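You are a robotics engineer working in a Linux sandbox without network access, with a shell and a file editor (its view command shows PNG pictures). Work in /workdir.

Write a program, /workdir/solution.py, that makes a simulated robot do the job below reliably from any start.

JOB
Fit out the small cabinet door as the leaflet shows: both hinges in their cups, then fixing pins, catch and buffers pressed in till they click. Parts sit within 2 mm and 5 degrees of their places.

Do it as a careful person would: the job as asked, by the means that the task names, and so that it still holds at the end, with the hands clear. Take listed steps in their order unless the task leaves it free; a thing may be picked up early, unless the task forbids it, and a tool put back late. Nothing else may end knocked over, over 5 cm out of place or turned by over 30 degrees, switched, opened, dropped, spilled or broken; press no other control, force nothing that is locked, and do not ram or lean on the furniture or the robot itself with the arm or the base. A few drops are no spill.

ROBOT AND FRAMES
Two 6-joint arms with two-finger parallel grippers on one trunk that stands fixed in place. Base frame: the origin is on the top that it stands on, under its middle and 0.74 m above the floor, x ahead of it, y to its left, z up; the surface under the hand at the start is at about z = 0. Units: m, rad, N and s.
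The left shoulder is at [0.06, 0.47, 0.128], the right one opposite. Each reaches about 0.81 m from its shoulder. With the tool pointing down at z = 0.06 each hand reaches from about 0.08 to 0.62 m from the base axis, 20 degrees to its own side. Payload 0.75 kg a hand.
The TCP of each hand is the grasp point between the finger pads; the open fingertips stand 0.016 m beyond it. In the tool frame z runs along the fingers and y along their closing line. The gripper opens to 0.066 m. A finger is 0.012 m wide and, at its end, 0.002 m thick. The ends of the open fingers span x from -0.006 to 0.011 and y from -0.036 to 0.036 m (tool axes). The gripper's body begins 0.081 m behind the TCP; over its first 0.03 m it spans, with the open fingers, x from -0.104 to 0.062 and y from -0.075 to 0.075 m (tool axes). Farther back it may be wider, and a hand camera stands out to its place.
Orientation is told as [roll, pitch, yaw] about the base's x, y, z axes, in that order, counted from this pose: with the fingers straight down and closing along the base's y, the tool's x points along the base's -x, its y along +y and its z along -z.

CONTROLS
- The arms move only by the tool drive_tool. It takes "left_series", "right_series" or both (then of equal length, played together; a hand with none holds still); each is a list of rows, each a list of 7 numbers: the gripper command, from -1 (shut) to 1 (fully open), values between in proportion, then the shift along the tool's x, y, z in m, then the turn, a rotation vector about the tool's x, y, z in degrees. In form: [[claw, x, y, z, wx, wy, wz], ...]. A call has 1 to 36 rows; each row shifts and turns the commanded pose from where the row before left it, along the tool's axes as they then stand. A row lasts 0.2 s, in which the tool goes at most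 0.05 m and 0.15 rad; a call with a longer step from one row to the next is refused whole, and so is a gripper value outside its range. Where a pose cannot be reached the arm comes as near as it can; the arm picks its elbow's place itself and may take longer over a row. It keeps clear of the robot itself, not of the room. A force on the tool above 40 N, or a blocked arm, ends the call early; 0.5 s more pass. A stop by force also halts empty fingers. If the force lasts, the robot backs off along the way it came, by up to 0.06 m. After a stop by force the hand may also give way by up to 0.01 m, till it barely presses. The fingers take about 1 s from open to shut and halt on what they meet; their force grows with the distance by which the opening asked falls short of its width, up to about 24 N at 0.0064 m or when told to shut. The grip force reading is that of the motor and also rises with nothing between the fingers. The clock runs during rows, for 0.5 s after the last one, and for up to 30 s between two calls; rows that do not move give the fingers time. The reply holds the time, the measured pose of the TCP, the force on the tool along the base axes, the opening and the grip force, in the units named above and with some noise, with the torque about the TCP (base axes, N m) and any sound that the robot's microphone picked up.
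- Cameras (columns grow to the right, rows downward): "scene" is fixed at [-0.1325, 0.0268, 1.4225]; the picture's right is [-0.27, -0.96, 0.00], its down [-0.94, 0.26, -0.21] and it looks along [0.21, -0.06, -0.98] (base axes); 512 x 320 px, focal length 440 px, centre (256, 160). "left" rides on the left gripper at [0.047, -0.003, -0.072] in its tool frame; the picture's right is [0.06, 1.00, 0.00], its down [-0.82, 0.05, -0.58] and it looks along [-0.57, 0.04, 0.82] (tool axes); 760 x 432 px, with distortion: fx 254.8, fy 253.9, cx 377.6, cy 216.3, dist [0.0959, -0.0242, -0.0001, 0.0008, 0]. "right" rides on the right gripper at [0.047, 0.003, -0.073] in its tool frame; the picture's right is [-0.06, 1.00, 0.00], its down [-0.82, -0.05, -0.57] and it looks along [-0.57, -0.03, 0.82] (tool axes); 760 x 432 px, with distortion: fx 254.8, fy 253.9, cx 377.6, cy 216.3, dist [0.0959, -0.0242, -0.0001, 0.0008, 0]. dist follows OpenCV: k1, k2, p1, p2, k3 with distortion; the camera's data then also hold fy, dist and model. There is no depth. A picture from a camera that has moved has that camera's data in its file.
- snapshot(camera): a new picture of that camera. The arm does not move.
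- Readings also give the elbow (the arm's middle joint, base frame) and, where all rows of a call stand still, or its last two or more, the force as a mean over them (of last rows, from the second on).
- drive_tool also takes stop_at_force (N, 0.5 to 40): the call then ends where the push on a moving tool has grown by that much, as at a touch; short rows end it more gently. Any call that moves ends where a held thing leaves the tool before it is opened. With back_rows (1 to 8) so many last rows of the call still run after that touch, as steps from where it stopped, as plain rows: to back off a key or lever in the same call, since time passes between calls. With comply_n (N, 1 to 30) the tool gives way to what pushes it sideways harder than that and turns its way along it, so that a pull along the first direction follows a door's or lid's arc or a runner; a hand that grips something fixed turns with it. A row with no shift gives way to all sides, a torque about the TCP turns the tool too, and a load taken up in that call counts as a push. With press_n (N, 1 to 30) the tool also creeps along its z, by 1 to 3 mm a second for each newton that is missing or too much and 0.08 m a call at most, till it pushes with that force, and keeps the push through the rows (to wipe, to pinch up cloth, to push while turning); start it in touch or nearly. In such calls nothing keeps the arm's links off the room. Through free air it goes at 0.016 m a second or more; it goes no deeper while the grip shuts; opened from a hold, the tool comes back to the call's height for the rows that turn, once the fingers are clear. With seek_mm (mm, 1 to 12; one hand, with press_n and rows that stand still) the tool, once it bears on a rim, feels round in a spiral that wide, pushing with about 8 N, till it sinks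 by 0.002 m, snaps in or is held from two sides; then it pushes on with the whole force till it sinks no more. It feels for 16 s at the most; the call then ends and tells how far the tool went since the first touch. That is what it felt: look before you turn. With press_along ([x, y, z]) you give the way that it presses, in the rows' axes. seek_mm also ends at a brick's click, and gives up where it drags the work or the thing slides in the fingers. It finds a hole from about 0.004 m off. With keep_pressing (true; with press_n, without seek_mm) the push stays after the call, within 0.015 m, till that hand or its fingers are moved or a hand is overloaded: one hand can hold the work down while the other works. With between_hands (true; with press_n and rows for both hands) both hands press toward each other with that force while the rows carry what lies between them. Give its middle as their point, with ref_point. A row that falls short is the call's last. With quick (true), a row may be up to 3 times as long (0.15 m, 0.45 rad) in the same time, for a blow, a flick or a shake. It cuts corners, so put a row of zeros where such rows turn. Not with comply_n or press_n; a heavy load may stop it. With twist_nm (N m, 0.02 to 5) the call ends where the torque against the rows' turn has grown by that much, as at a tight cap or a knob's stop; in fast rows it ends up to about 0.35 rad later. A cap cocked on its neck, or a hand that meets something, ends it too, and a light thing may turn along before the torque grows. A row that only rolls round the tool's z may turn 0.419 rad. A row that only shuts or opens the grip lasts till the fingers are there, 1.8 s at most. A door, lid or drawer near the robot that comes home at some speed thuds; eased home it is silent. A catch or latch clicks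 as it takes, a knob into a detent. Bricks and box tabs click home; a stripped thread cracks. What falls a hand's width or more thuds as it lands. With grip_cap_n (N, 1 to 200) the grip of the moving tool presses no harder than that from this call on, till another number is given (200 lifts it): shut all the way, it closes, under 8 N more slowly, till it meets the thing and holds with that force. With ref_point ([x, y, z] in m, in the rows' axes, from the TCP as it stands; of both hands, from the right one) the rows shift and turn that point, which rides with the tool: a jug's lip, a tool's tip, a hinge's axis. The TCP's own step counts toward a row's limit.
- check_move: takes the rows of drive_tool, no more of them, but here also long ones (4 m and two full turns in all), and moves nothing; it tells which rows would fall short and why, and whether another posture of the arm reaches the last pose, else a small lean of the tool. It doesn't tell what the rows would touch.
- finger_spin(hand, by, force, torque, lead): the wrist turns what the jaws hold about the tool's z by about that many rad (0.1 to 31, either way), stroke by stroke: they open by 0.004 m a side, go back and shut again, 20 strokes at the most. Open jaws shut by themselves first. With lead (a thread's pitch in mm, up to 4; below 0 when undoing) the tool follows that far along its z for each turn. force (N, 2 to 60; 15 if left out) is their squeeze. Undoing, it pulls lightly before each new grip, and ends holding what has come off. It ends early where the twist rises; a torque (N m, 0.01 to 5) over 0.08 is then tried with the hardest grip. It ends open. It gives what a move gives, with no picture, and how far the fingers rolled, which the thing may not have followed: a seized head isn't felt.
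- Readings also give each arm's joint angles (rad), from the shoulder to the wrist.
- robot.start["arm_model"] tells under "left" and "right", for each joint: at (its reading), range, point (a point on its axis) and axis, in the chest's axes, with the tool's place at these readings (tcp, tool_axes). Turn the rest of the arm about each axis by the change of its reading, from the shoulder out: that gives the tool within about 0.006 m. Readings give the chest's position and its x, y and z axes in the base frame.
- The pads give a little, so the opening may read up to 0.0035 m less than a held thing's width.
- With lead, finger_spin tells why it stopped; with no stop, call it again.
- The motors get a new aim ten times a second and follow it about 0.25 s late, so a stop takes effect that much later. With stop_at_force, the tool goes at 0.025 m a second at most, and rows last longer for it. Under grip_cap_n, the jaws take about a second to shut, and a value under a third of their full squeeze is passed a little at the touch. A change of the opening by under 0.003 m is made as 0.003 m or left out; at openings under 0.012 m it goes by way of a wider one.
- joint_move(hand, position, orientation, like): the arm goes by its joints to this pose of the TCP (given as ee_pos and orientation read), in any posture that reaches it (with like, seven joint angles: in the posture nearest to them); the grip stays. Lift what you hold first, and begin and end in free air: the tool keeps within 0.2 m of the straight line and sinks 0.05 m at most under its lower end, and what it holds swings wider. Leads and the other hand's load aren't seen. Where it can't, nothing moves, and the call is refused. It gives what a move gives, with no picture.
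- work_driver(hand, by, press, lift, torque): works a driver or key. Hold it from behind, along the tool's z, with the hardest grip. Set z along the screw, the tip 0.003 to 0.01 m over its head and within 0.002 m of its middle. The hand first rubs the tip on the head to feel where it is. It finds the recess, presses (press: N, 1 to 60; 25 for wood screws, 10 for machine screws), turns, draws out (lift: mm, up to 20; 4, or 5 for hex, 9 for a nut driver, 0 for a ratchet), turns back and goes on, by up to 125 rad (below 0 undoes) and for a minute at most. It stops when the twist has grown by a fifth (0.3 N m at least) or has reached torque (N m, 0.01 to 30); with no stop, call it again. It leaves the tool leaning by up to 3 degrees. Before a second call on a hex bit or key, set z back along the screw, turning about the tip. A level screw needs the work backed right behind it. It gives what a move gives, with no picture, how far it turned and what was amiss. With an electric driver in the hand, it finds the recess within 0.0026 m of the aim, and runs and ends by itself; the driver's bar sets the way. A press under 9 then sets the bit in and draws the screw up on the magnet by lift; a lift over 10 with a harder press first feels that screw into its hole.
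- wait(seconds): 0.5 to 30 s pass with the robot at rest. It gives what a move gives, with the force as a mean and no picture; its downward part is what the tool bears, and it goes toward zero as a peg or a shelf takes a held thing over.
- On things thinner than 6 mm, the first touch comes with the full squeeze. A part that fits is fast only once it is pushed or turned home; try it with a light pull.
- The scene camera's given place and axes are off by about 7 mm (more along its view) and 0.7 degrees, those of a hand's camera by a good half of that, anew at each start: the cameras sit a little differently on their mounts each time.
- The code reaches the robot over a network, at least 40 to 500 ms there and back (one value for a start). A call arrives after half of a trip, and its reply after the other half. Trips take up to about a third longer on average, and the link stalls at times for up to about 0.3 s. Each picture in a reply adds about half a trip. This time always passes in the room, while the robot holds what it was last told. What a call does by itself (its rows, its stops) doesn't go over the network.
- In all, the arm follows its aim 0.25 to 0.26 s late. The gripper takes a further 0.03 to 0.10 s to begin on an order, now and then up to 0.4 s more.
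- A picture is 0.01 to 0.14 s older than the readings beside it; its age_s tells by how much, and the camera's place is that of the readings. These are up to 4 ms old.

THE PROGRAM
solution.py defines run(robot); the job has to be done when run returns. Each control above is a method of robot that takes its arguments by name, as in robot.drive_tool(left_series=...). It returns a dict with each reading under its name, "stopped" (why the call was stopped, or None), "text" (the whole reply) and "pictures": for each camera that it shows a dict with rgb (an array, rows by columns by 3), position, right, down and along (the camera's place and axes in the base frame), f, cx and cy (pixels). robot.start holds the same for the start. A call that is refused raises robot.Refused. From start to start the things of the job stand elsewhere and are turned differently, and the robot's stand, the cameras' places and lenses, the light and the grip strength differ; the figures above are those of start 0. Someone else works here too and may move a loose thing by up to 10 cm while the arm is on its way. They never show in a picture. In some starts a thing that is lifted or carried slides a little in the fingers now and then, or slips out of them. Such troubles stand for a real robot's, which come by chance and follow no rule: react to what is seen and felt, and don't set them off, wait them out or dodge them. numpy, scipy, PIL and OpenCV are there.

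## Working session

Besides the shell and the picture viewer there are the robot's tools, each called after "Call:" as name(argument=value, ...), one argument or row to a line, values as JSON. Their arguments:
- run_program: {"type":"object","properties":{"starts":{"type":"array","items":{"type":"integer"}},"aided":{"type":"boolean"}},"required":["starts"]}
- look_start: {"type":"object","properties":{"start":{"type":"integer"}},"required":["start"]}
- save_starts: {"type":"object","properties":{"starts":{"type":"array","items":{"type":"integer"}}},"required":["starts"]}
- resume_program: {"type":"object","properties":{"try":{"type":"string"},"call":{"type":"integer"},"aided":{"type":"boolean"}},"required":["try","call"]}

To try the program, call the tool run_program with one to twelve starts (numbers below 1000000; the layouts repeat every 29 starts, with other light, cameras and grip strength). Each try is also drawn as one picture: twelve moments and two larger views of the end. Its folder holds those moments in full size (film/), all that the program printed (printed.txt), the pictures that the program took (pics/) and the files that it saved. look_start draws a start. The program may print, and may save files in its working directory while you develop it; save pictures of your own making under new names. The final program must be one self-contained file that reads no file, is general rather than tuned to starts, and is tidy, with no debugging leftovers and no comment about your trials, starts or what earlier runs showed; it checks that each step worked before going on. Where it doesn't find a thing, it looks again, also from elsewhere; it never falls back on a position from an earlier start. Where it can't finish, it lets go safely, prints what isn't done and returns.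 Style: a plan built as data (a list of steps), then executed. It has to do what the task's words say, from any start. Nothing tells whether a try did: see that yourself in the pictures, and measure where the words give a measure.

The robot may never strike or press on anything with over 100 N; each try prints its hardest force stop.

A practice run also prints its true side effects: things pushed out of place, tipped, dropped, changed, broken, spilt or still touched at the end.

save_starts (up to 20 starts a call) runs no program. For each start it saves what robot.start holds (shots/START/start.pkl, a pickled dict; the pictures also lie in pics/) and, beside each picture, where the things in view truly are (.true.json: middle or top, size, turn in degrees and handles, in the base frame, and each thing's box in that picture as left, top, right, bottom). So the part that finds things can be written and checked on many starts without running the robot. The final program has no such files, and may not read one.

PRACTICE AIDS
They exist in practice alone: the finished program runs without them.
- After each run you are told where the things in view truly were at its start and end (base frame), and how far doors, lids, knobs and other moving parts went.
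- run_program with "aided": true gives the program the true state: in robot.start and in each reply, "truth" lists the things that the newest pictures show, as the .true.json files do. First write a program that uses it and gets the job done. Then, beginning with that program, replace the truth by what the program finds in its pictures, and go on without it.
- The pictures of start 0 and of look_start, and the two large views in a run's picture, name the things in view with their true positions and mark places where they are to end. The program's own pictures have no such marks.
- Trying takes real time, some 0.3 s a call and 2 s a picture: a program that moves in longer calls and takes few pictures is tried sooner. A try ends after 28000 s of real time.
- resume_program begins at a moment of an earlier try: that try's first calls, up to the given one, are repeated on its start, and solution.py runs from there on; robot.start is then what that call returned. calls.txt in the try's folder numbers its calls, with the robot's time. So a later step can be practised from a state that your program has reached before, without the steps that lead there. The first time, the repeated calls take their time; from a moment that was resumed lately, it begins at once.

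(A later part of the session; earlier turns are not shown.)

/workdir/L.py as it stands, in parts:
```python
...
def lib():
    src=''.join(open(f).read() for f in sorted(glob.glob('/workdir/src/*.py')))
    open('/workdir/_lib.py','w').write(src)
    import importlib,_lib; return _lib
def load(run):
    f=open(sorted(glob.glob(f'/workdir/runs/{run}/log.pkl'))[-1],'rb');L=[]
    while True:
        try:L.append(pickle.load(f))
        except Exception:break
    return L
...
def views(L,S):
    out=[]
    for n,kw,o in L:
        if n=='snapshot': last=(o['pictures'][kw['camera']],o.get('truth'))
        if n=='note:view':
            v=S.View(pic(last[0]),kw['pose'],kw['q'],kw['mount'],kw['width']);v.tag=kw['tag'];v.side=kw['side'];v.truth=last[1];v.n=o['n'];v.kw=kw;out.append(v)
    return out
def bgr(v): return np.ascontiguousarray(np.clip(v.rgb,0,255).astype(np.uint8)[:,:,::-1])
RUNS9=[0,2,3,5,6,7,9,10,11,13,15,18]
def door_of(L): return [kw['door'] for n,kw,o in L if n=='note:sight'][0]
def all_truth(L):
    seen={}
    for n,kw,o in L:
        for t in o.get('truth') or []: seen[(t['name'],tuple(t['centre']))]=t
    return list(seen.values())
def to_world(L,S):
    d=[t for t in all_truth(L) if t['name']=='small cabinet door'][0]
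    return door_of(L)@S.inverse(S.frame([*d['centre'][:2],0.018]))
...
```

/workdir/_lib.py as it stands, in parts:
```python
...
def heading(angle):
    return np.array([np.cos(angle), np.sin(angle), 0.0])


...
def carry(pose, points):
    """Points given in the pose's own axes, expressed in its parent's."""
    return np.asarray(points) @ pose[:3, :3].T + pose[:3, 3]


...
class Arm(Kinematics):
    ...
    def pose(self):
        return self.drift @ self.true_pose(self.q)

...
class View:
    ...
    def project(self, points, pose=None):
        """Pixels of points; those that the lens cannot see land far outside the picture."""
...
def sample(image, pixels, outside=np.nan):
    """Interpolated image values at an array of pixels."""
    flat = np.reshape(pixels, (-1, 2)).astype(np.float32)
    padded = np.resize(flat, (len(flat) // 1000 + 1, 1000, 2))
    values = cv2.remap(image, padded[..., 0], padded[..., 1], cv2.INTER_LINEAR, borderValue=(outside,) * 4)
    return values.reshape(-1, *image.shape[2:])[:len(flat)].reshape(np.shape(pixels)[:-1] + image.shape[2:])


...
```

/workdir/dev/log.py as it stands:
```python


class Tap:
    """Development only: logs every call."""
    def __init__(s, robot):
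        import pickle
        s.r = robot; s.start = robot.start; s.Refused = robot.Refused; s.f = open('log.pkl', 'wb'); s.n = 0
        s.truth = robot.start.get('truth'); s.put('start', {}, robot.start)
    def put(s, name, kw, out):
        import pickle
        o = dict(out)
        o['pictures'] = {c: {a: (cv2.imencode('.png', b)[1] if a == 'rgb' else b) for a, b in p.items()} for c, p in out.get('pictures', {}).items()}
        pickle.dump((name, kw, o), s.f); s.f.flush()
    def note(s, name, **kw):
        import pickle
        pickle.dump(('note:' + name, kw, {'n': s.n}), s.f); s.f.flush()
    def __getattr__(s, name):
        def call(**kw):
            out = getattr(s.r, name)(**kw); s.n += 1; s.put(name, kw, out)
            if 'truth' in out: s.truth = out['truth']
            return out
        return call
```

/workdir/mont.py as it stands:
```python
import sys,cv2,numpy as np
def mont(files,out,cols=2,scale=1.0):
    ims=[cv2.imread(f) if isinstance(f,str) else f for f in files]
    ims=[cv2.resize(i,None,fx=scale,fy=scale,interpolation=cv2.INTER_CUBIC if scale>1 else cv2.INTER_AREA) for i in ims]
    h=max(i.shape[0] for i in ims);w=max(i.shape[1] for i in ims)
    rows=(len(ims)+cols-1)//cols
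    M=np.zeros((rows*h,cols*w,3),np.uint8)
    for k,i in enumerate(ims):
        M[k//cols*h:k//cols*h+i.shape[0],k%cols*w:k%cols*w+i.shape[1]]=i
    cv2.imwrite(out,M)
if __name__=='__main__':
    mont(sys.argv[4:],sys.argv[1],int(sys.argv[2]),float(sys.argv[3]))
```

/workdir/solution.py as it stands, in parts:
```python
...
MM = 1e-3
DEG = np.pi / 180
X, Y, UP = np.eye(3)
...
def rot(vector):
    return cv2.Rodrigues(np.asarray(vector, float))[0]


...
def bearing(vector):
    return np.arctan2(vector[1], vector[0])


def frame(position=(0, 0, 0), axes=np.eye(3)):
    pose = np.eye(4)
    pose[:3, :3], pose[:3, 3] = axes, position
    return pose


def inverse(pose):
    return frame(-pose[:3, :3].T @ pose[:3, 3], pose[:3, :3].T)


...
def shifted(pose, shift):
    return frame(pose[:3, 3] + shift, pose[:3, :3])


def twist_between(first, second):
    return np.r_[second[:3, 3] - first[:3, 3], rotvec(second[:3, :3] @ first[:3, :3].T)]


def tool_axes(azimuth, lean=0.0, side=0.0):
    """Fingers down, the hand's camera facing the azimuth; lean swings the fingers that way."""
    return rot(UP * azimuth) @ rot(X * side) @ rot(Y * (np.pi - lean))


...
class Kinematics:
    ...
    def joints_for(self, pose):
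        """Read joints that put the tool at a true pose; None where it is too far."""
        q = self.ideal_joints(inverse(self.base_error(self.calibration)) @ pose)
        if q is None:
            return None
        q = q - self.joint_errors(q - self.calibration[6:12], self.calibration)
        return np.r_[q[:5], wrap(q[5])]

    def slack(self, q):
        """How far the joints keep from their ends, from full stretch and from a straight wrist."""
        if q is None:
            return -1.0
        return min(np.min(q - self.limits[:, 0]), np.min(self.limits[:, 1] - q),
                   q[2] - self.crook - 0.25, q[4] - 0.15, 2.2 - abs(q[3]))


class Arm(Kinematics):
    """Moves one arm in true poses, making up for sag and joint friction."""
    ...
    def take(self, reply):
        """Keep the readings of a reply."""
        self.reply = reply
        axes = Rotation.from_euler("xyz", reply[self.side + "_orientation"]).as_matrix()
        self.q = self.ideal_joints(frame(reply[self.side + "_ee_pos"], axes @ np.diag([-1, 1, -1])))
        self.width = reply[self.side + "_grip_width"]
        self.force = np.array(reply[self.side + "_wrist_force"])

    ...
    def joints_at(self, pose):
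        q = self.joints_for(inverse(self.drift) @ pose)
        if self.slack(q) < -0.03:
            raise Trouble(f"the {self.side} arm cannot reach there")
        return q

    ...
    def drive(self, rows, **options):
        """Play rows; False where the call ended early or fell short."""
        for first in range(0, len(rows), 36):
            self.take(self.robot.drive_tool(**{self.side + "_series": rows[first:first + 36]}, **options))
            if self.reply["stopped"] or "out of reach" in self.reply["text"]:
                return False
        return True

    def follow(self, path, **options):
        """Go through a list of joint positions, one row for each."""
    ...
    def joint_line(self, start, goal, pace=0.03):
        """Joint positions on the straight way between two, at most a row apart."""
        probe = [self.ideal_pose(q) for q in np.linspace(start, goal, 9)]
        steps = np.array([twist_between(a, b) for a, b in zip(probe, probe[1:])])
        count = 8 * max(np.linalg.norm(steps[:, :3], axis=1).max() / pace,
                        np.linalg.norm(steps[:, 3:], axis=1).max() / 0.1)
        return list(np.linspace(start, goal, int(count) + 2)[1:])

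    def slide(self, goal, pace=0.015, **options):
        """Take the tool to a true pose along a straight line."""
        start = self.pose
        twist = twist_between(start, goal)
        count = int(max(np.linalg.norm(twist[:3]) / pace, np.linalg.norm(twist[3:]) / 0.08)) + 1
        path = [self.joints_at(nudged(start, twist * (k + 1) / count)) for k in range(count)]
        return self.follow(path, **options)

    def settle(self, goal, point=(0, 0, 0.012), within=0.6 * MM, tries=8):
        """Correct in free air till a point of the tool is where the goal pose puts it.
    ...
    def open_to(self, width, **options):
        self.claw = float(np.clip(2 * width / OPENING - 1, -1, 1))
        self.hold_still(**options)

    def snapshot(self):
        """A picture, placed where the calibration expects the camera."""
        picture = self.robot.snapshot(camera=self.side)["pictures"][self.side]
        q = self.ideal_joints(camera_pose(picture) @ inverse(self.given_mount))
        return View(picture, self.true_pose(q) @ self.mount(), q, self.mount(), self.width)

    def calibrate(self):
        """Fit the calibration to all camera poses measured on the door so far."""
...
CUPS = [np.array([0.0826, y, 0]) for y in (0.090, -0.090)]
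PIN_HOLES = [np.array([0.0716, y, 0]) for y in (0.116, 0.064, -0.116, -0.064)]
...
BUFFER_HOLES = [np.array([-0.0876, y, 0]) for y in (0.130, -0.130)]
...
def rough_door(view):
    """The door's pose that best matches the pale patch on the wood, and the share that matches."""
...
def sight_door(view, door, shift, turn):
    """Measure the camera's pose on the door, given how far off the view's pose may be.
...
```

View /workdir/v/a.png

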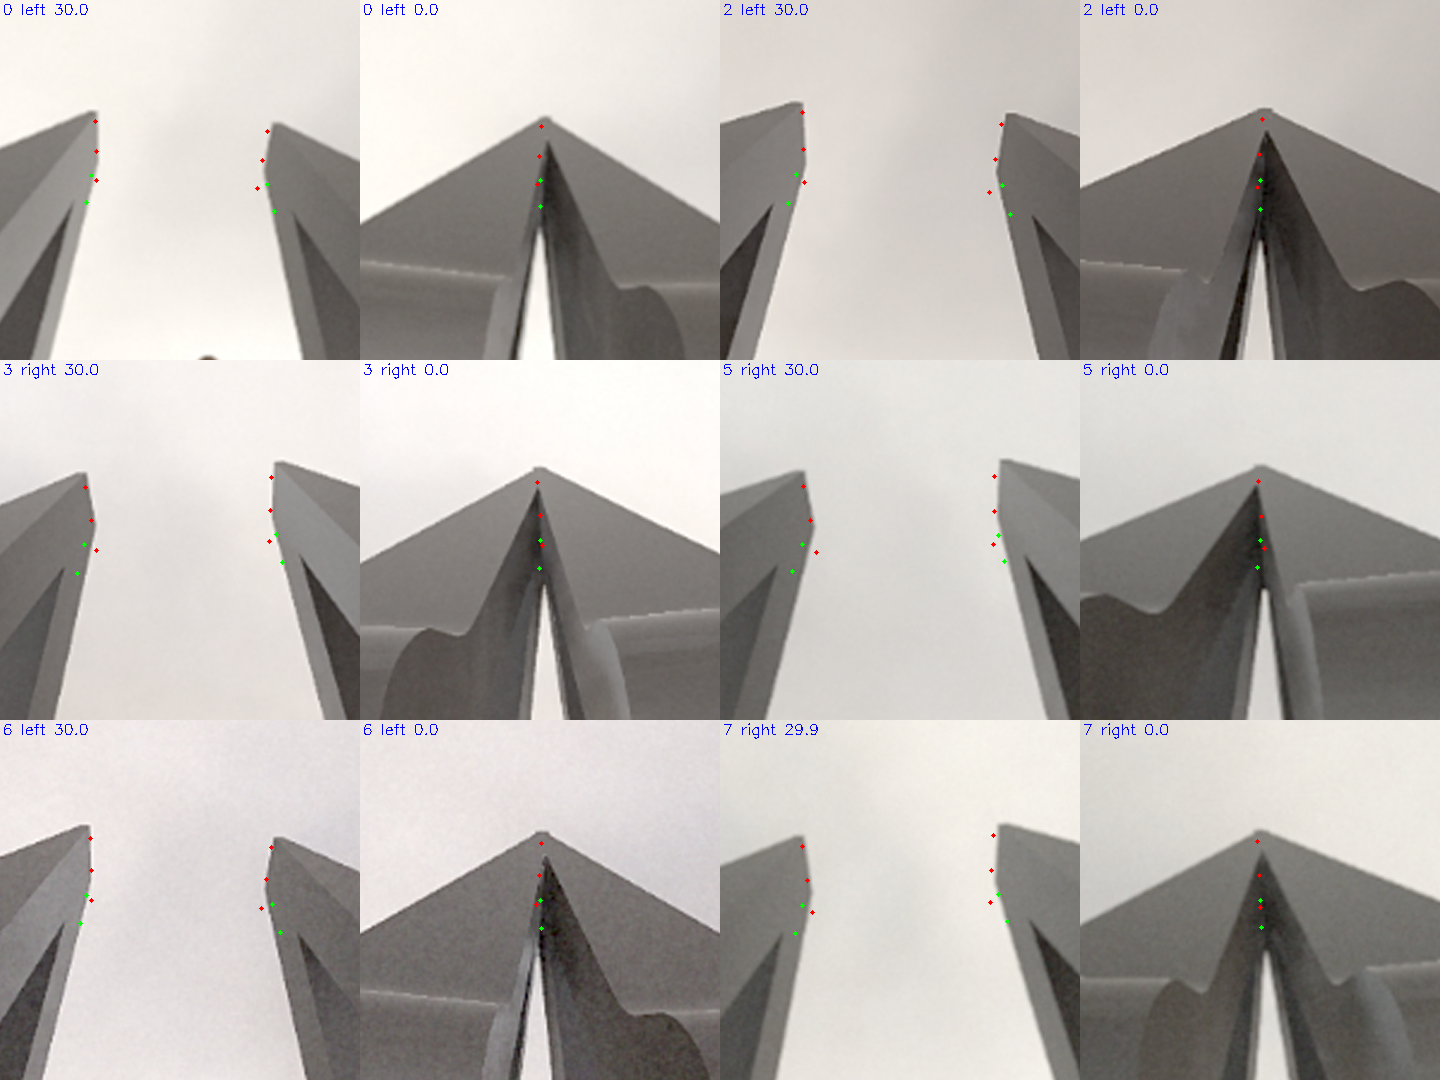

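```bash
cd /workdir && cat > an10.py <<'E'
from L import *
S=lib()
L=load(f'009_start0'); V=[v for v in views(L,S) if v.tag=='fingers' and v.side=='left']
ims=[]
for v in V:
    im=(255*(bgr(v)/255.)**0.5).astype(np.uint8)
    for x in range(0,760,50): cv2.line(im,(x,0),(x,431),(0,200,255),1) if x%100==0 else 0; cv2.putText(im,str(x),(x,10),0,0.3,(0,0,255))
    for y in range(0,432,50): cv2.line(im,(0,y),(10,y),(0,0,255),1); cv2.putText(im,str(y),(0,y),0,0.3,(0,0,255))
    ims.append(im)
print(V[0].mount,V[0].focal,V[0].centre)
mont(ims[:2],'v/a.png',1,2)
E
python3 an10.py
```

```text
[[ 0.06 -0.82 -0.57  0.06]
 [ 1.    0.05  0.03 -0.  ]
 [ 0.   -0.57  0.82 -0.08]
 [ 0.    0.    0.    1.  ]] [254.8 253.9] [377.6 216.3]
```

View /workdir/v/a.png

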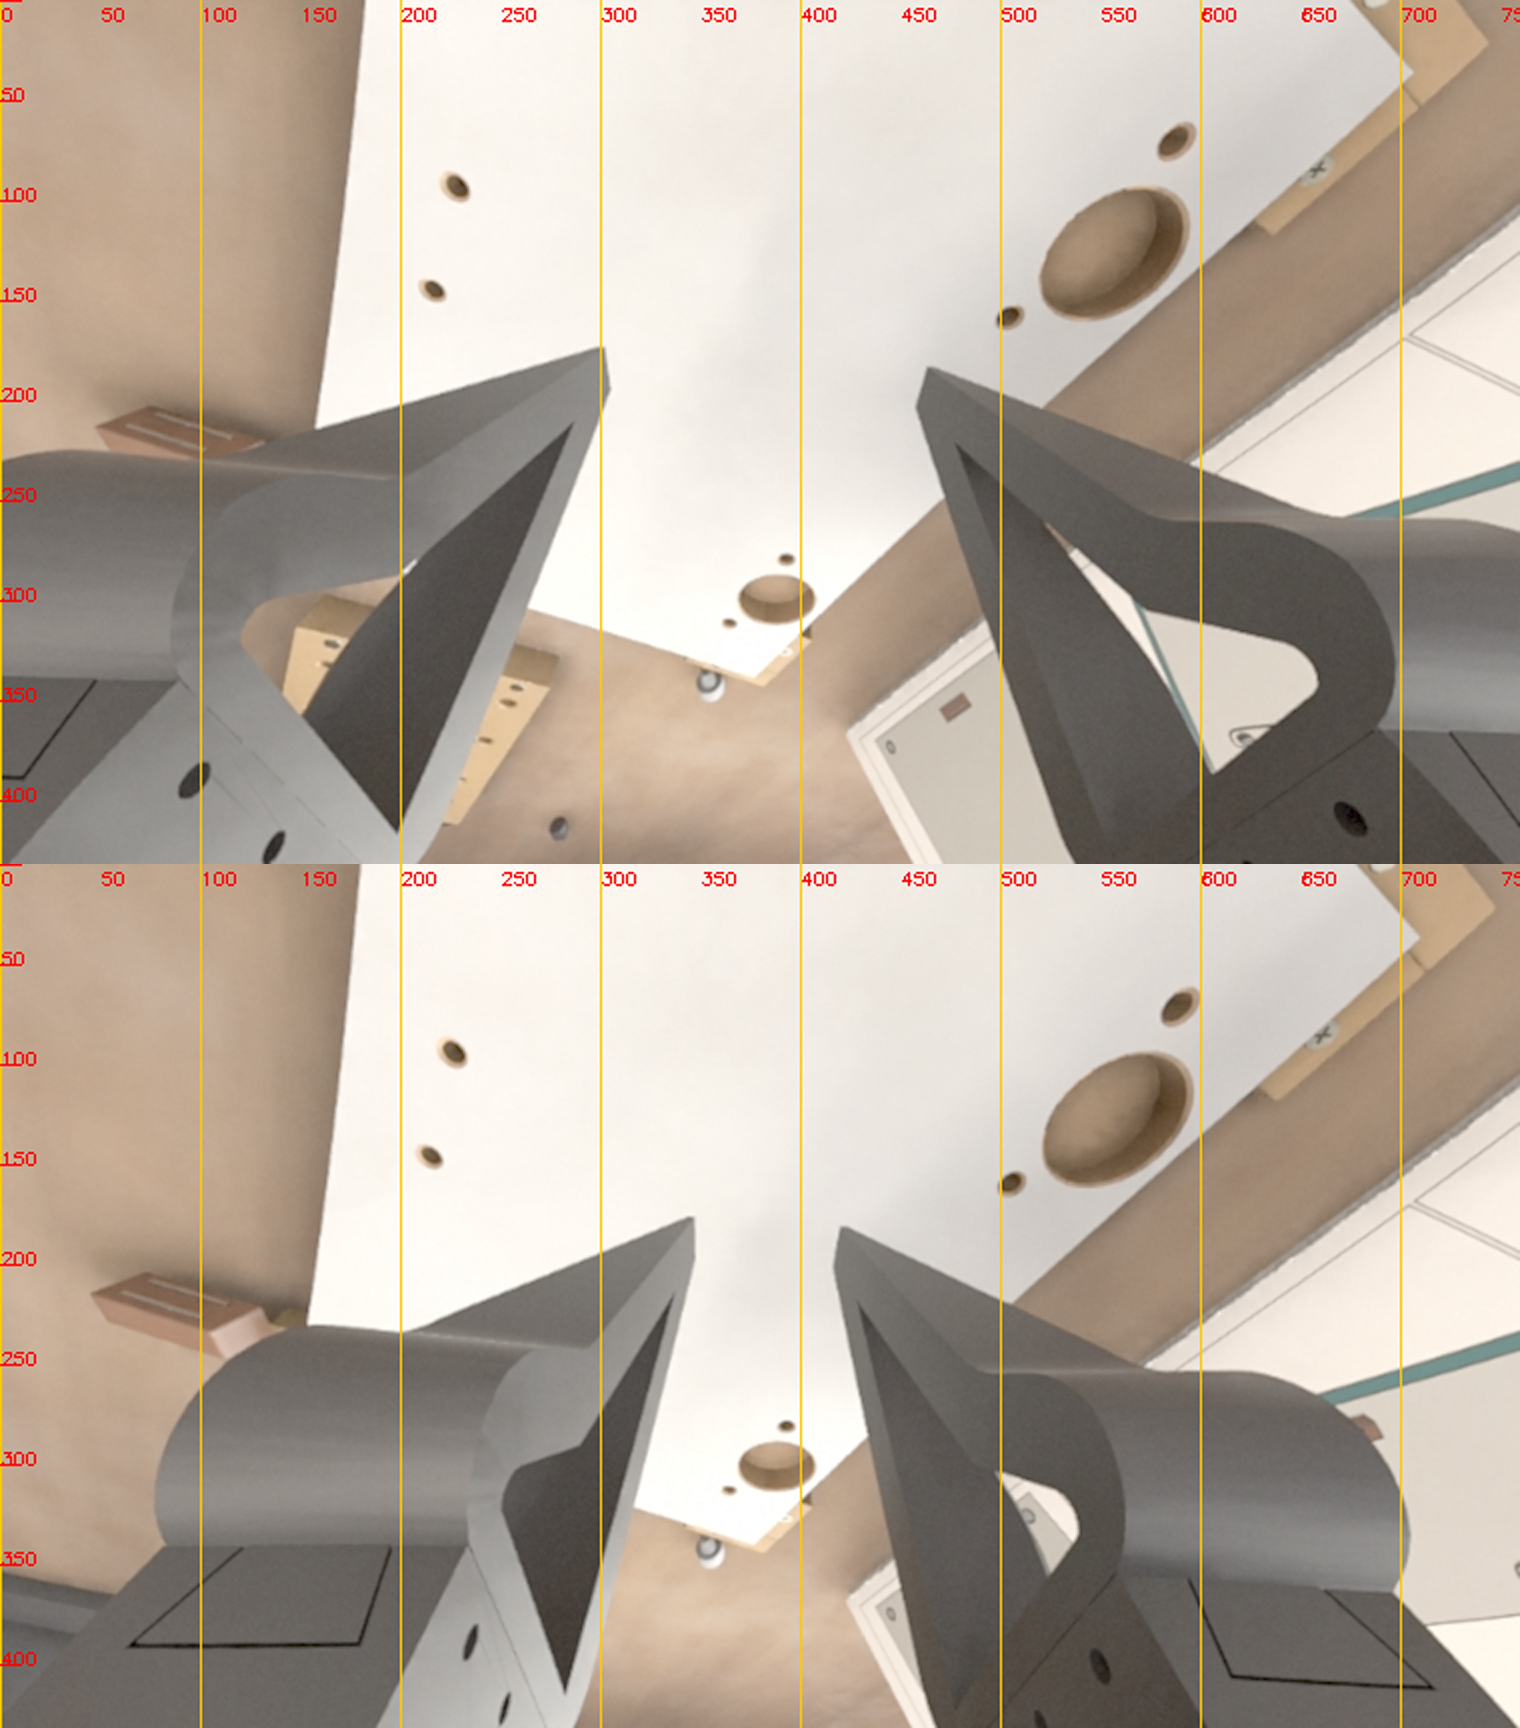

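```bash
cd /workdir && cat > an10.py <<'E'
from L import *
S=lib()
def chroma(rgb):
    l=np.log(cv2.GaussianBlur(rgb,(0,0),1.0)+6); return np.dstack([l[...,0]-l[...,1],l[...,1]-l[...,2]])
for r in RUNS9:
    L=load(f'009_start{r}'); V=views(L,S); W=to_world(L,S); T=all_truth(L); door=door_of(L)
    for side in ('right',):
        g=np.array([[x,y,0] for x in np.linspace(-.07,.05,7) for y in np.linspace(-.1,.1,9)])
        w=[]
        for v in V:
            if v.side==side and v.tag=='cal':
                p=v.project(S.carry(door,g)); c=S.sample(v.rgb,p); ok=(p[:,1]<165)&(c.min(1)>100)&(c.max(1)<250)
                if ok.sum()>5: w.append(np.median(S.sample(chroma(v.rgb),p)[ok],0))
        w=np.array(w); wb=np.median(w,0); o={}
        for v in V:
            if v.side!=side or v.tag!='close': continue
            C=chroma(v.rgb)-wb
            for t in T:
                if t['size'][0]>0.05: continue
                c=S.carry(W,t['centre']); 
                if 'catch' not in t['name']: c=c-S.heading(t['yaw']*S.DEG)*0.005
                p=v.project(c); d=np.linalg.norm(c-v.pose[:3,3])
                if 250<p[0]<520 and 20<p[1]<165 and d<0.2:
                    ring=v.project(c*[1,1,0]+0.04*np.array([S.heading(a) for a in np.arange(12)*0.52]))
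                    o.setdefault(t['name'][-3:],[]).append(np.r_[S.sample(C,p),S.sample(v.rgb,p)[1]]); o.setdefault('wood',[]).append(np.r_[np.nanmedian(S.sample(C,ring),0),np.nanmedian(S.sample(v.rgb,ring)[:,1])])
        print(r,'wb',wb,w.std(0),' '.join(f"{k} {np.median(a,0)}" for k,a in sorted(o.items())))
E
python3 an10.py
```

```text
0 wb [0.02 0.04] [0. 0.] fer [ -0.01  -0.02 132.04] pin [ 0.03 -0.01 58.53] tch [ 0.39  0.29 58.97] wood [ 0.24  0.22 94.64]
2 wb [0.04 0.03] [0.01 0.  ] fer [ -0.01  -0.04 114.31] pin [ 0.02 -0.02 63.78] tch [ 0.36  0.22 38.21] wood [ 0.22  0.2  86.38]
3 wb [0.05 0.03] [0.01 0.01] fer [  0.02   0.01 137.12] pin [ 0.04 -0.01 63.41] tch [  0.29   0.15 105.21] wood [  0.21   0.2  116.21]
5 wb [0.02 0.04] [0. 0.] fer [  0.21   0.21 121.41] pin [-0.    0.02 60.57] tch [ 0.36  0.23 72.52] wood [ 0.23  0.22 92.49]
6 wb [ 0.03 -0.01] [0. 0.] fer [-0.01 -0.   90.17] pin [ 0.   -0.01 53.43] tch [ 0.33  0.22 81.2 ] wood [ 0.22  0.2  87.69]
7 wb [0.02 0.05] [0.   0.01] fer [ -0.01   0.   136.16] pin [ 0.02 -0.   57.47] tch [ 0.35  0.21 97.44] wood [ 0.23  0.21 93.26]
9 wb [0. 0.] [0. 0.] fer [ -0.03  -0.03 160.6 ] pin [-0.01 -0.03 58.57] tch [ 0.36  0.21 83.41] wood [ 0.21  0.2  82.38]
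10 wb [-0.01  0.03] [0. 0.] fer [ -0.02  -0.03 115.91] pin [ 0.01 -0.02 60.75] tch [ 0.28  0.12 94.62] wood [ 0.22  0.21 90.62]
11 wb [0.01 0.02] [0. 0.] fer [ 0.28  0.26 27.83] pin [ 0.02  0.02 45.59] tch [ 0.35  0.25 40.56] wood [ 0.23  0.22 75.5 ]
13 wb [0.05 0.  ] [0. 0.] fer [ -0.04  -0.04 129.34] pin [ 0.01 -0.03 58.47] tch [ 0.35  0.21 71.44] wood [ 0.22  0.21 84.46]
15 wb [ 0.03 -0.02] [0.01 0.01] pin [ 0.03  0.02 49.87] wood [ 0.22  0.22 82.15]
18 wb [-0.01 -0.02] [0. 0.] fer [ 0.02  0.02 80.77] pin [ 0.01 -0.02 50.15] tch [ 0.34  0.17 93.88] wood [  0.22   0.21 106.22]
```

```bash
cd /workdir && cat > an10.py <<'E'
from L import *
S=lib()
def chroma(rgb):
    l=np.log(cv2.GaussianBlur(rgb,(0,0),1.0)+6); return np.dstack([l[...,0]-l[...,1],l[...,1]-l[...,2]])
WB={0:(.02,.04),3:(.05,.03),10:(-.01,.03),11:(.01,.02),15:(.03,-.02),18:(-.01,-.02)}
ims=[]
for r,tag,k in ((0,'survey',0),(11,'survey',2),(15,'survey',1),(10,'survey',1)):
    L=load(f'009_start{r}'); V=[v for v in views(L,S) if v.side=='right' and v.tag==tag]
    v=V[k]; C=chroma(v.rgb)-WB[r]
    a=np.clip((C.sum(2)+0.1)*300,0,255).astype(np.uint8); b=np.clip((C[...,0]-C[...,1])*600+128,0,255).astype(np.uint8)
    ims+=[bgr(v)[:330],cv2.cvtColor(a,8)[:330],cv2.cvtColor(b,8)[:330]]
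mont(ims,'v/a.png',3,0.85)
E
python3 an10.py
```

```text
(no output)
```

View /workdir/v/a.png

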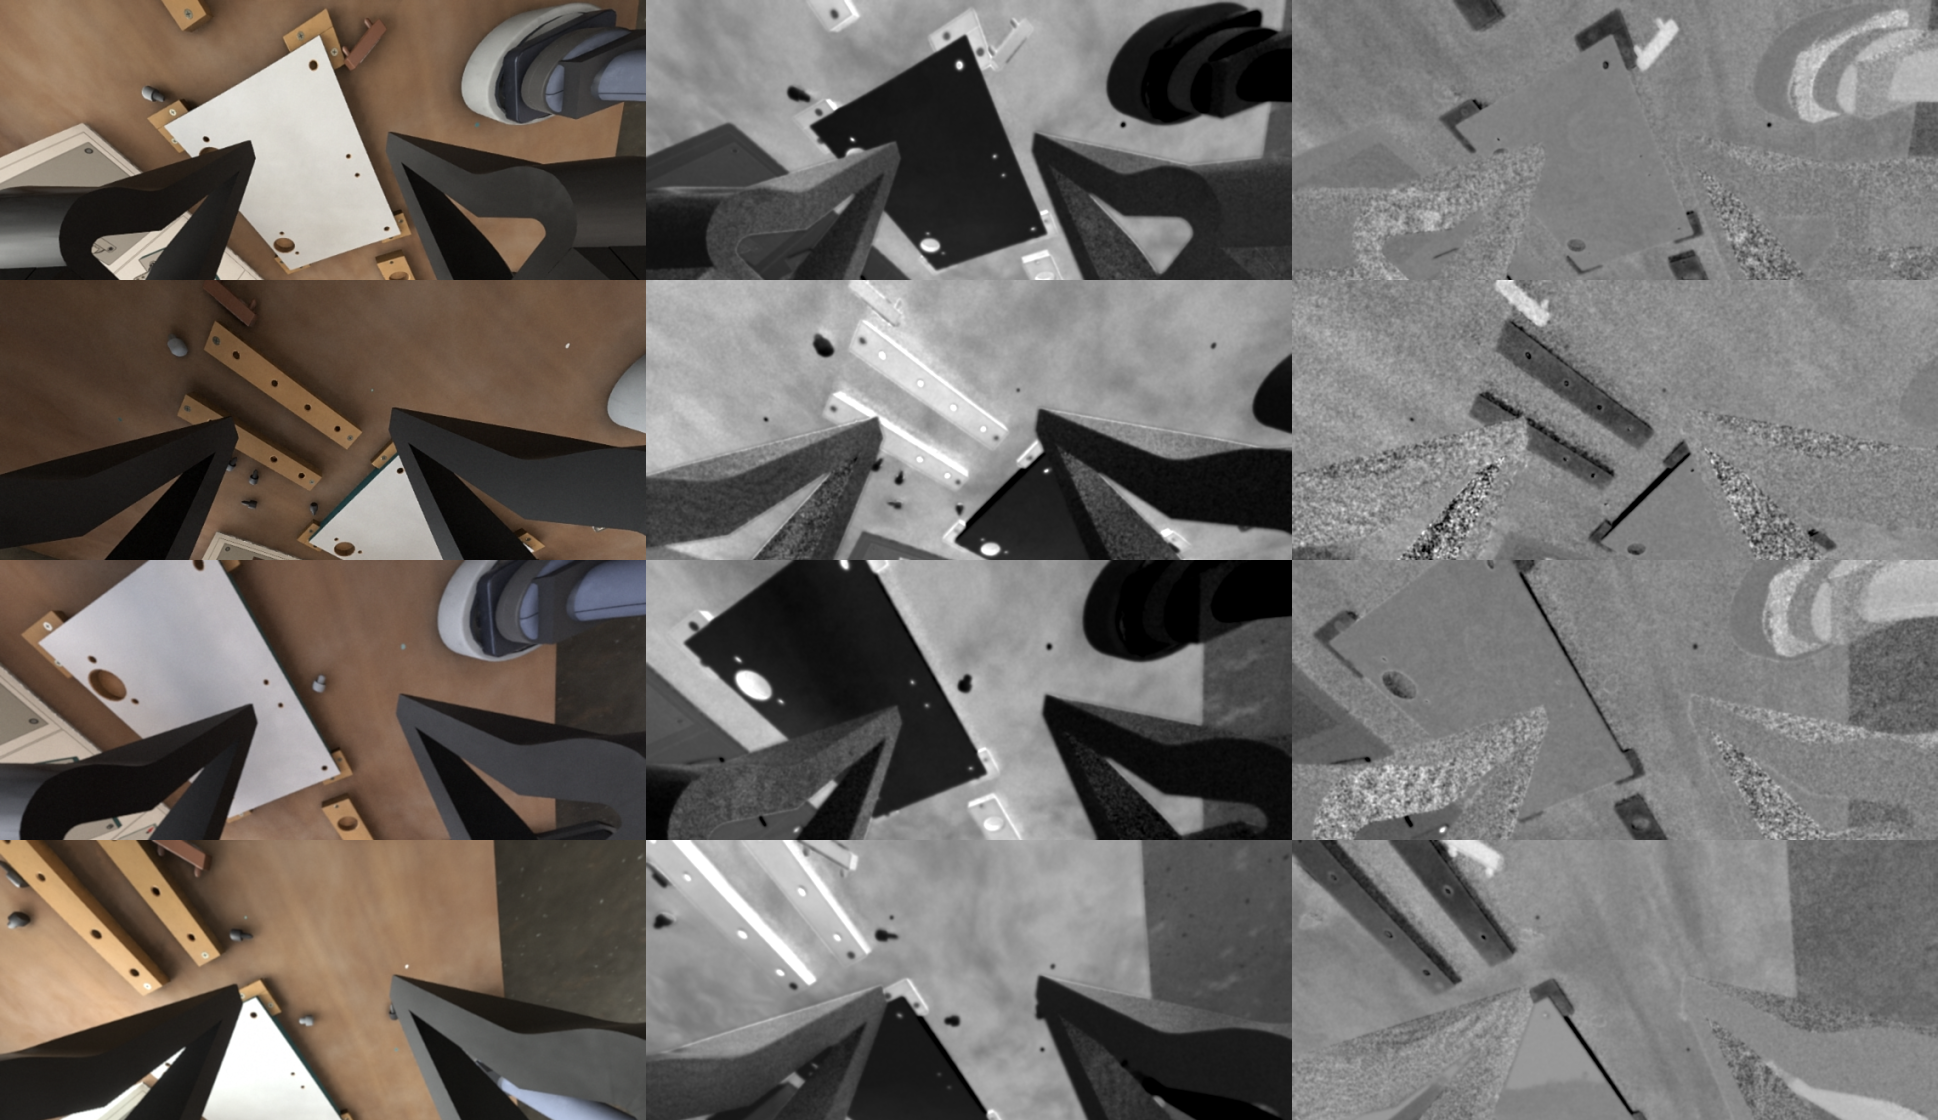

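```bash
cd /workdir && cat > dev/common.py <<'E'

CAL=[((0.25,0.17,0.22),50,0,0,0),((0.27,0.08,0.13),62,-12,0,0),((0.25,0.04,0.12),60,30,0,0),((0.30,0.05,0.13),60,0,0,-70),
     ((0.24,0.04,0.13),60,10,-25,40),((0.30,0.05,0.13),55,10,25,0),((0.27,-0.02,0.15),60,35,0,150),((0.27,0.02,0.11),60,15,0,-120)]
class Lab:
    def __init__(s,robot):
        s.robot=robot=Tap(robot); s.arms={k:Arm(robot,k) for k in('left','right')}; s.door=None; s.seen=[]
        for a in s.arms.values(): s.home(a)
        for a in s.arms.values():
            o=a.outward
            for k,(p,az,lean,side,roll) in enumerate(CAL):
                p=np.array(p)*[1,o,1]
                if k: p[:2]+=(s.door[:2,3]-[0.3,0])*[0.6,0.5]
                T=frame(p,tool_axes(-o*az*DEG,lean*DEG,o*side*DEG)@rot(UP*o*roll*DEG))
                while a.slack(a.joints_for(T))<0.02: T=shifted(T,np.array([0.004,o*0.01,0]))
                s.go(a,T); v=s.snap(a,'cal')
                if k==0:
                    d,sc=rough_door(v)
                    if s.door is None: s.door=d
                    v.pose=s.door@inverse(d)@v.pose
                pose,H,n=sight_door(v,s.door,8*MM if k<3 else 4*MM,(2.5 if k<3 else 1.5)*DEG)
                robot.note('sight',side=a.side,k=k,n=n,d=twist_between(v.pose,pose),H=H,pose=pose,door=s.door)
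                if n>50:
                    C=np.linalg.inv(H+np.eye(6))+np.diag(np.r_[[0.3*MM]*3,[0.07*DEG]*3]**2)
                    a.sightings.append((v.q,pose,np.linalg.cholesky(np.linalg.inv(C)).T)); a.calibrate()
            s.home(a)
        t=[t for t in s.seen if t['name']=='small cabinet door'][0]
        s.W=s.door@inverse(frame([*t['centre'][:2],0.018]))
    def go(s,a,T):
        ok=a.follow(a.joint_line(a.q,a.joints_at(T)))
        if not ok: print('!!',a.side,T[:3,3].round(2),a.reply['stopped'])
    def home(s,a):
        if a.pose[2,3]<0.1: a.slide(shifted(a.pose,-a.pose[:3,2]*0.02+UP*0.05))
        s.go(a,frame([0.30,a.outward*0.40,0.23],tool_axes(-a.outward*10*DEG)))
    def snap(s,a,tag,**kw):
        v=a.snapshot(); s.robot.note('view',side=a.side,tag=tag,pose=v.pose,q=v.q,mount=v.mount,width=v.width,**kw)
        s.seen=[t for t in s.seen if not any(t['name']==u['name'] and np.linalg.norm(np.subtract(t['centre'],u['centre']))<0.002 for u in s.robot.truth)]+list(s.robot.truth)
        return v
    def near(s,name,p):
        t=min([t for t in s.robot.truth if name in t['name']],key=lambda t:np.linalg.norm(carry(s.W,t['centre'])-p))
        return t
    def place(s,t): return s.W@frame(t['centre'],rot(UP*t['yaw']*DEG))
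    def fix(s,a,tag,**kw):
        v=s.snap(a,tag,**kw); pose,H,n=sight_door(v,s.door,2*MM,0.5*DEG)
        if n>25: a.drift=pose@inverse(v.pose)
        s.robot.note('fix',n=n,pose=pose,d=twist_between(v.pose,pose))
        return v
E
cat > dev/e5.py <<'E'

def run(robot):
    lab=Lab(robot); robot=lab.robot; L,R=lab.arms['left'],lab.arms['right']; door=lab.door
    def say(*a): print(*a,file=open('out.txt','a'))
    def st(a): return f"tcp{(carry(inverse(door),a.pose[:3,3])*1000).round(1)} w{a.width*1000:.1f} F{a.force.round(1)} {a.reply['stopped']} snd:{a.reply.get('sound')}"
    def short(t): return f"{(carry(inverse(door)@lab.W,t['centre'])*1000).round(0)} yaw{t['yaw']} tilt{t['tilt']} z{t['foot_top_z']}"
    c=door[:3,3]+[-0.02,0,0]
    lab.go(L,frame(c+[0,0.06,0.05],tool_axes(-120*DEG)))
    lab.go(R,frame(c+[-0.06,-0.06,0.08],tool_axes(60*DEG,48*DEG)))
    for az,w in ((-120,0.066),(-120,0.012),(-30,0.012),(-30,0.066)):
        lab.go(L,frame(c+[0,0.06,0.05],tool_axes(az*DEG))); L.open_to(w); R.take(L.reply); lab.snap(R,'gripper',other=L.pose,ow=L.width)
    lab.home(R); lab.home(L)
    def grasp(a,G,open_w,tag):
        a.open_to(open_w); back=shifted(G,-G[:3,2]*0.02+UP*0.015)
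        lab.go(a,shifted(back,UP*0.05)); a.slide(back); 
        if tag[0]=='d': lab.fix(a,tag+'_before')
        else: a.drift=np.eye(4); lab.snap(a,tag+'_before')
        a.slide(shifted(G,UP*0.005)); a.settle(shifted(G,UP*0.005),within=1*MM,tries=3); a.slide(G); say(tag,'at',(twist_between(G,a.pose)*1000).round(1),st(a))
        a.open_to(0); T=a.pose; say(tag,'shut',st(a)); lab.snap(a,tag+'_shut')
        a.slide(shifted(T,UP*0.05)); lab.snap(a,tag+'_held'); say(tag,'lifted',st(a))
        return T
    def lower(a,G,tag,width,above=0.012):
        lab.go(a,shifted(G,UP*0.06)); a.slide(shifted(G,UP*above)); lab.fix(a,tag+'_over'); e=a.settle(shifted(G,UP*above)); lab.fix(a,tag+'_settled'); say(tag,'settled',round(e*1000,1),st(a))
        for z in np.arange(above-0.003,-0.0031,-0.003):
            a.slide(shifted(G,UP*z)); say(tag,f'z{z*1000:.0f}',st(a))
        lab.snap(a,tag+'_down'); say(short(lab.near(name,G[:3,3])))
        a.open_to(width); a.slide(shifted(a.pose,-G[:3,2]*0.025+UP*0.02)); lab.fix(a,tag+'_left'); t=lab.near(name,G[:3,3]); say(tag,'left',short(t)); return t
    # hinges
    name='hinge'
    hinge=lambda t: lab.place(t)@frame([0,-0.018,-0.004],rot(UP*np.pi/2))
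    hs=[t for t in lab.seen if 'hinge' in t['name']]
    for t,cup,a in zip(hs,CUPS[::-1],(R,L)):
        H=hinge(t); opts=[H@frame([0.022,0,0.025],tool_axes(az)) for az in (0,np.pi)]
        goal=frame(c+[-0.02,0,0.0115],door[:3,:3])
        G=max(opts,key=lambda G:min(L.slack(L.joints_for(G)),L.slack(L.joints_for(goal@inverse(H)@G)))-0.01*abs(L.joints_for(G)[5]))
        T=grasp(L,G,0.036,'t_hinge'); t=lower(L,goal@inverse(H)@T,'stage_hinge',0.036,0.006)
        if a is R: lab.home(L)
        H=hinge(t); G=H@frame([0.022,0,0.010],tool_axes(0,25*DEG))@frame([-0.002,0,-0.014])
        for az in (-40,40): lab.go(a,frame(c+[0,0,0.1],tool_axes(az*DEG,-10*DEG))); lab.fix(a,'look_hinge')
        T=grasp(a,G,0.036,'d_hinge'); t=lower(a,door@frame(cup)@inverse(H)@T,'fit_hinge',0.036,0.015); lab.home(a)
    for r,w in ((0.42,70),(0.25,60),(0.38,42),(0.37,10)):
        lab.go(R,frame(R.shoulder*[1,1,0]+r*heading(w*DEG)+UP*0.2,tool_axes(w*DEG,-5*DEG))); lab.snap(R,'survey')
    for name,hole,radius,mid,z0 in (('pin',PIN_HOLES[2],0.006,0.0065,0.002),('buffer',BUFFER_HOLES[1],0.0075,0.0045,0)):
        a=R; name={'pin':'fixing pin'}.get(name,name)
        t=max([t for t in lab.seen if name in t['name'] and t['foot_top_z'][1]<0.016 and abs(t['centre'][1])>0.15],key=lambda t:t['centre'][0]-abs(t['centre'][1]+0.35))
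        head=lambda t: lab.place(t)@frame([-mid,0,0])
        H=head(t); opts=[H@frame(axes=tool_axes(az))@frame([-0.0025,0,-0.0125]) for az in (0,np.pi)]
        az=bearing(c-a.shoulder)
        goal=frame(c+[0,-0.03,radius],rot(UP*az))
        G=min(opts,key=lambda G:abs(a.joints_for(G)[5]))
        T=grasp(a,G,0.03,'t_'+name); t=lower(a,goal@inverse(H)@T,'stage_'+name,0.03,0.006)
        H=head(t); G=H@frame(axes=tool_axes(0,50*DEG))@frame([-0.001,0,-0.0135])
        T=grasp(a,G,0.03,'d_'+name)
        az=bearing(carry(door,hole)-a.shoulder)+(np.pi if name!='buffer' else 0)
        if name!='buffer': az=np.pi
        final=frame(carry(door,hole)+UP*(z0+0.005),rot(UP*az)@rot(Y*np.pi/2))
        a.slide(shifted(a.pose,UP*0.04))
        t=lower(a,shifted(final,UP*0.006)@inverse(H)@T,'fit_'+name,0.03,0.012)
        a.open_to(0); P=frame(carry(door,hole)+UP*0.022,tool_axes(30*DEG,15*DEG if name!='buffer' else 0))@frame([-0.0025,0,-0.016])
        lab.go(a,shifted(P,UP*0.04)); a.slide(P); lab.fix(a,'press_over'); a.settle(P); say('press',st(a))
        for z in range(3,36,3):
            a.slide(shifted(P,-UP*z*MM)) if z<4 else a.drive([[a.claw,*(P[:3,:3].T@(-UP*3*MM)),0,0,0]]); say('press',z,st(a))
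            if 'click' in a.reply['text'] or a.reply['stopped']: say(a.reply['text']); break
        a.slide(shifted(P,UP*0.03)); lab.fix(a,'pressed'); say(short(lab.near(name,P[:3,3])))
        lab.home(a)
E
cat src/*.py dev/log.py dev/common.py dev/e5.py > solution.py; python3 -c "import ast;ast.parse(open('solution.py').read())"; python3 - <<'E'
import sys; sys.path.insert(0,'/workdir')
from L import *
for r in RUNS9:
    L=load(f'009_start{r}'); print(r,[(t['name'][-3:],t['centre'][:2],t['tilt']) for t in all_truth(L) if t['size'][0]<0.1 and 'pin' not in t['name'][-3:]])
print(L[3][2].keys())
E
```

```text
0 [('nge', [0.099, 0.229], 0), ('nge', [0.344, 0.371], 0), ('fer', [0.374, -0.156], 90), ('tch', [0.139, -0.1], 90), ('fer', [0.123, -0.344], 90)]
2 [('nge', [0.391, 0.201], 0), ('nge', [0.079, 0.133], 0), ('fer', [0.381, -0.355], 90), ('tch', [0.169, -0.214], 90), ('fer', [0.183, -0.113], 90)]
3 [('nge', [0.28, 0.403], 0), ('nge', [0.064, 0.145], 0), ('fer', [0.417, -0.241], 90), ('fer', [0.406, -0.292], 90), ('tch', [0.163, -0.316], 90)]
5 [('nge', [0.311, 0.396], 0), ('nge', [0.159, 0.185], 0), ('fer', [0.385, -0.293], 90), ('tch', [0.22, -0.49], 90), ('fer', [0.21, -0.337], 90), ('fer', [0.369, -0.341], 90), ('fer', [0.36, -0.355], 90)]
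6 [('nge', [0.26, 0.289], 24), ('tch', [0.337, -0.403], 90), ('fer', [0.232, -0.387], 90), ('fer', [0.128, -0.229], 90), ('nge', [0.241, 0.453], 0)]
7 [('nge', [0.292, 0.204], 7), ('nge', [0.149, 0.344], 0), ('fer', [0.214, -0.315], 90), ('fer', [0.154, -0.379], 90), ('tch', [0.162, -0.133], 90)]
9 [('nge', [0.141, 0.333], 8), ('nge', [0.411, 0.213], 0), ('fer', [0.335, -0.29], 90), ('tch', [0.236, -0.26], 90), ('fer', [0.162, -0.357], 90)]
10 [('nge', [0.373, 0.217], 0), ('nge', [0.41, 0.355], 0), ('fer', [0.186, -0.112], 90), ('fer', [0.189, -0.435], 90), ('tch', [0.205, -0.322], 90)]
11 [('nge', [0.232, 0.358], 0), ('nge', [0.109, 0.13], 0), ('fer', [0.276, -0.453], 64), ('tch', [0.204, -0.421], 90), ('fer', [0.208, -0.479], 90)]
13 [('nge', [0.328, 0.251], 0), ('nge', [0.435, 0.37], 0), ('fer', [0.153, -0.023], 90), ('fer', [0.149, -0.278], 90), ('tch', [0.236, -0.28], 90)]
15 [('nge', [0.446, 0.291], 0), ('nge', [0.23, 0.444], 24), ('fer', [0.414, -0.357], 90), ('tch', [0.418, -0.29], 90), ('fer', [0.192, -0.009], 90)]
18 [('nge', [0.145, 0.232], 0), ('nge', [0.364, 0.278], 0), ('fer', [0.302, -0.386], 90), ('fer', [0.361, -0.326], 90), ('tch', [0.267, -0.17], 90)]
dict_keys(['stopped', 'text', 't', 'left_ee_pos', 'left_orientation', 'left_wrist_force', 'left_ft_torque', 'left_grip_width', 'left_grip_force', 'left_joint angles', 'left_elbow', 'right_ee_pos', 'right_orientation', 'right_wrist_force', 'right_ft_torque', 'right_grip_width', 'right_grip_force', 'right_joint angles', 'right_elbow', "right joints allow a turn about the tool's z of", 'chest position', 'chest axes', 'truth', 'pictures'])
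```

Call:
run_program(
  starts=[10,18],
  aided=true,
)

```text
start 10: the program crashed; ended at 217 s after 140 calls; force stops 0; side effects: none; picture: runs/010_start10/film.png
truly, at the start (base frame, m): pin-on hinge middle [0.373, 0.217, 0.015], turned 29.0 degrees; pin-on hinge middle [0.41, 0.355, 0.015], turned -22.0 degrees; fixing pin middle [0.361, -0.378, 0.006], turned -85.0 degrees; fixing pin middle [0.073, -0.071, 0.006], turned -97.0 degrees; fixing pin middle [0.402, -0.351, 0.006], turned 1.0 degrees; door buffer middle [0.186, -0.112, 0.008], turned -21.0 degrees; door buffer middle [0.189, -0.435, 0.008], turned -6.0 degrees; press-in catch middle [0.205, -0.322, 0.008], turned -54.0 degrees; small cabinet door middle [0.33, -0.025, 0.009], turned -90.0 degrees; cabinet door leaflet middle [0.574, 0.086, 0.133], turned -90.0 degrees
truly, at the end (base frame, m): pin-on hinge middle [0.431, -0.115, 0.021], turned -89.0 degrees; pin-on hinge middle [0.308, -0.023, 0.033], turned -90.0 degrees; fixing pin middle [0.199, -0.241, 0.006], turned 148.0 degrees; fixing pin middle [0.361, -0.378, 0.006], turned -85.0 degrees; fixing pin middle [0.073, -0.071, 0.006], turned -97.0 degrees; fixing pin middle [0.402, -0.351, 0.006], turned 1.0 degrees; door buffer middle [0.186, -0.112, 0.008], turned -21.0 degrees; door buffer middle [0.189, -0.435, 0.008], turned -6.0 degrees; press-in catch middle [0.205, -0.322, 0.008], turned -54.0 degrees; small cabinet door middle [0.33, -0.025, 0.009], turned -90.0 degrees; cabinet door leaflet middle [0.574, 0.086, 0.133], turned -90.0 degrees
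Traceback (most recent call last):
  File "solution.py", line 583, in run
    for az in (-40,40): lab.go(a,frame(c+[0,0,0.1],tool_axes(az*DEG,-10*DEG))); lab.fix(a,'look_hinge')
                        ~~~~~~^^^^^^^^^^^^^^^^^^^^^^^^^^^^^^^^^^^^^^^^^^^^^^^^
  File "solution.py", line 527, in go
    ok=a.follow(a.joint_line(a.q,a.joints_at(T)))
                                 ~~~~~~~~~~~^^^
  File "solution.py", line 211, in joints_at
    raise Trouble(f"the {self.side} arm cannot reach there")
<run_path>.Trouble: the left arm cannot reach there

start 18: the program crashed; ended at 164 s after 84 calls; force stops 0; side effects: none; picture: runs/010_start18/film.png
truly, at the start (base frame, m): pin-on hinge middle [0.145, 0.232, 0.015], turned -88.0 degrees; pin-on hinge middle [0.364, 0.278, 0.015], turned 18.0 degrees; fixing pin middle [0.156, 0.012, 0.006], turned 50.0 degrees; fixing pin middle [0.376, -0.178, 0.006], turned -96.0 degrees; fixing pin middle [0.41, -0.19, 0.006], turned 109.0 degrees; door buffer middle [0.302, -0.386, 0.008], turned -142.0 degrees; door buffer middle [0.361, -0.326, 0.008], turned 66.0 degrees; press-in catch middle [0.267, -0.17, 0.008], turned -34.0 degrees; small cabinet door middle [0.33, 0.025, 0.009], turned -90.0 degrees; cabinet door leaflet middle [0.555, 0.111, 0.133], turned -90.0 degrees
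truly, at the end (base frame, m): pin-on hinge middle [0.309, 0.026, 0.033], turned -90.0 degrees; pin-on hinge middle [0.364, 0.278, 0.015], turned 18.0 degrees; fixing pin middle [0.156, 0.012, 0.006], turned 50.0 degrees; fixing pin middle [0.376, -0.178, 0.006], turned -96.0 degrees; fixing pin middle [0.41, -0.19, 0.006], turned 109.0 degrees; door buffer middle [0.302, -0.386, 0.008], turned -142.0 degrees; press-in catch middle [0.267, -0.17, 0.008], turned -34.0 degrees; small cabinet door middle [0.33, 0.025, 0.009], turned -90.0 degrees; cabinet door leaflet middle [0.555, 0.111, 0.133], turned -90.0 degrees
Traceback (most recent call last):
  File "solution.py", line 583, in run
    for az in (-40,40): lab.go(a,frame(c+[0,0,0.1],tool_axes(az*DEG,-10*DEG))); lab.fix(a,'look_hinge')
                        ~~~~~~^^^^^^^^^^^^^^^^^^^^^^^^^^^^^^^^^^^^^^^^^^^^^^^^
  File "solution.py", line 527, in go
    ok=a.follow(a.joint_line(a.q,a.joints_at(T)))
                                 ~~~~~~~~~~~^^^
  File "solution.py", line 211, in joints_at
    raise Trouble(f"the {self.side} arm cannot reach there")
<run_path>.Trouble: the right arm cannot reach there
```

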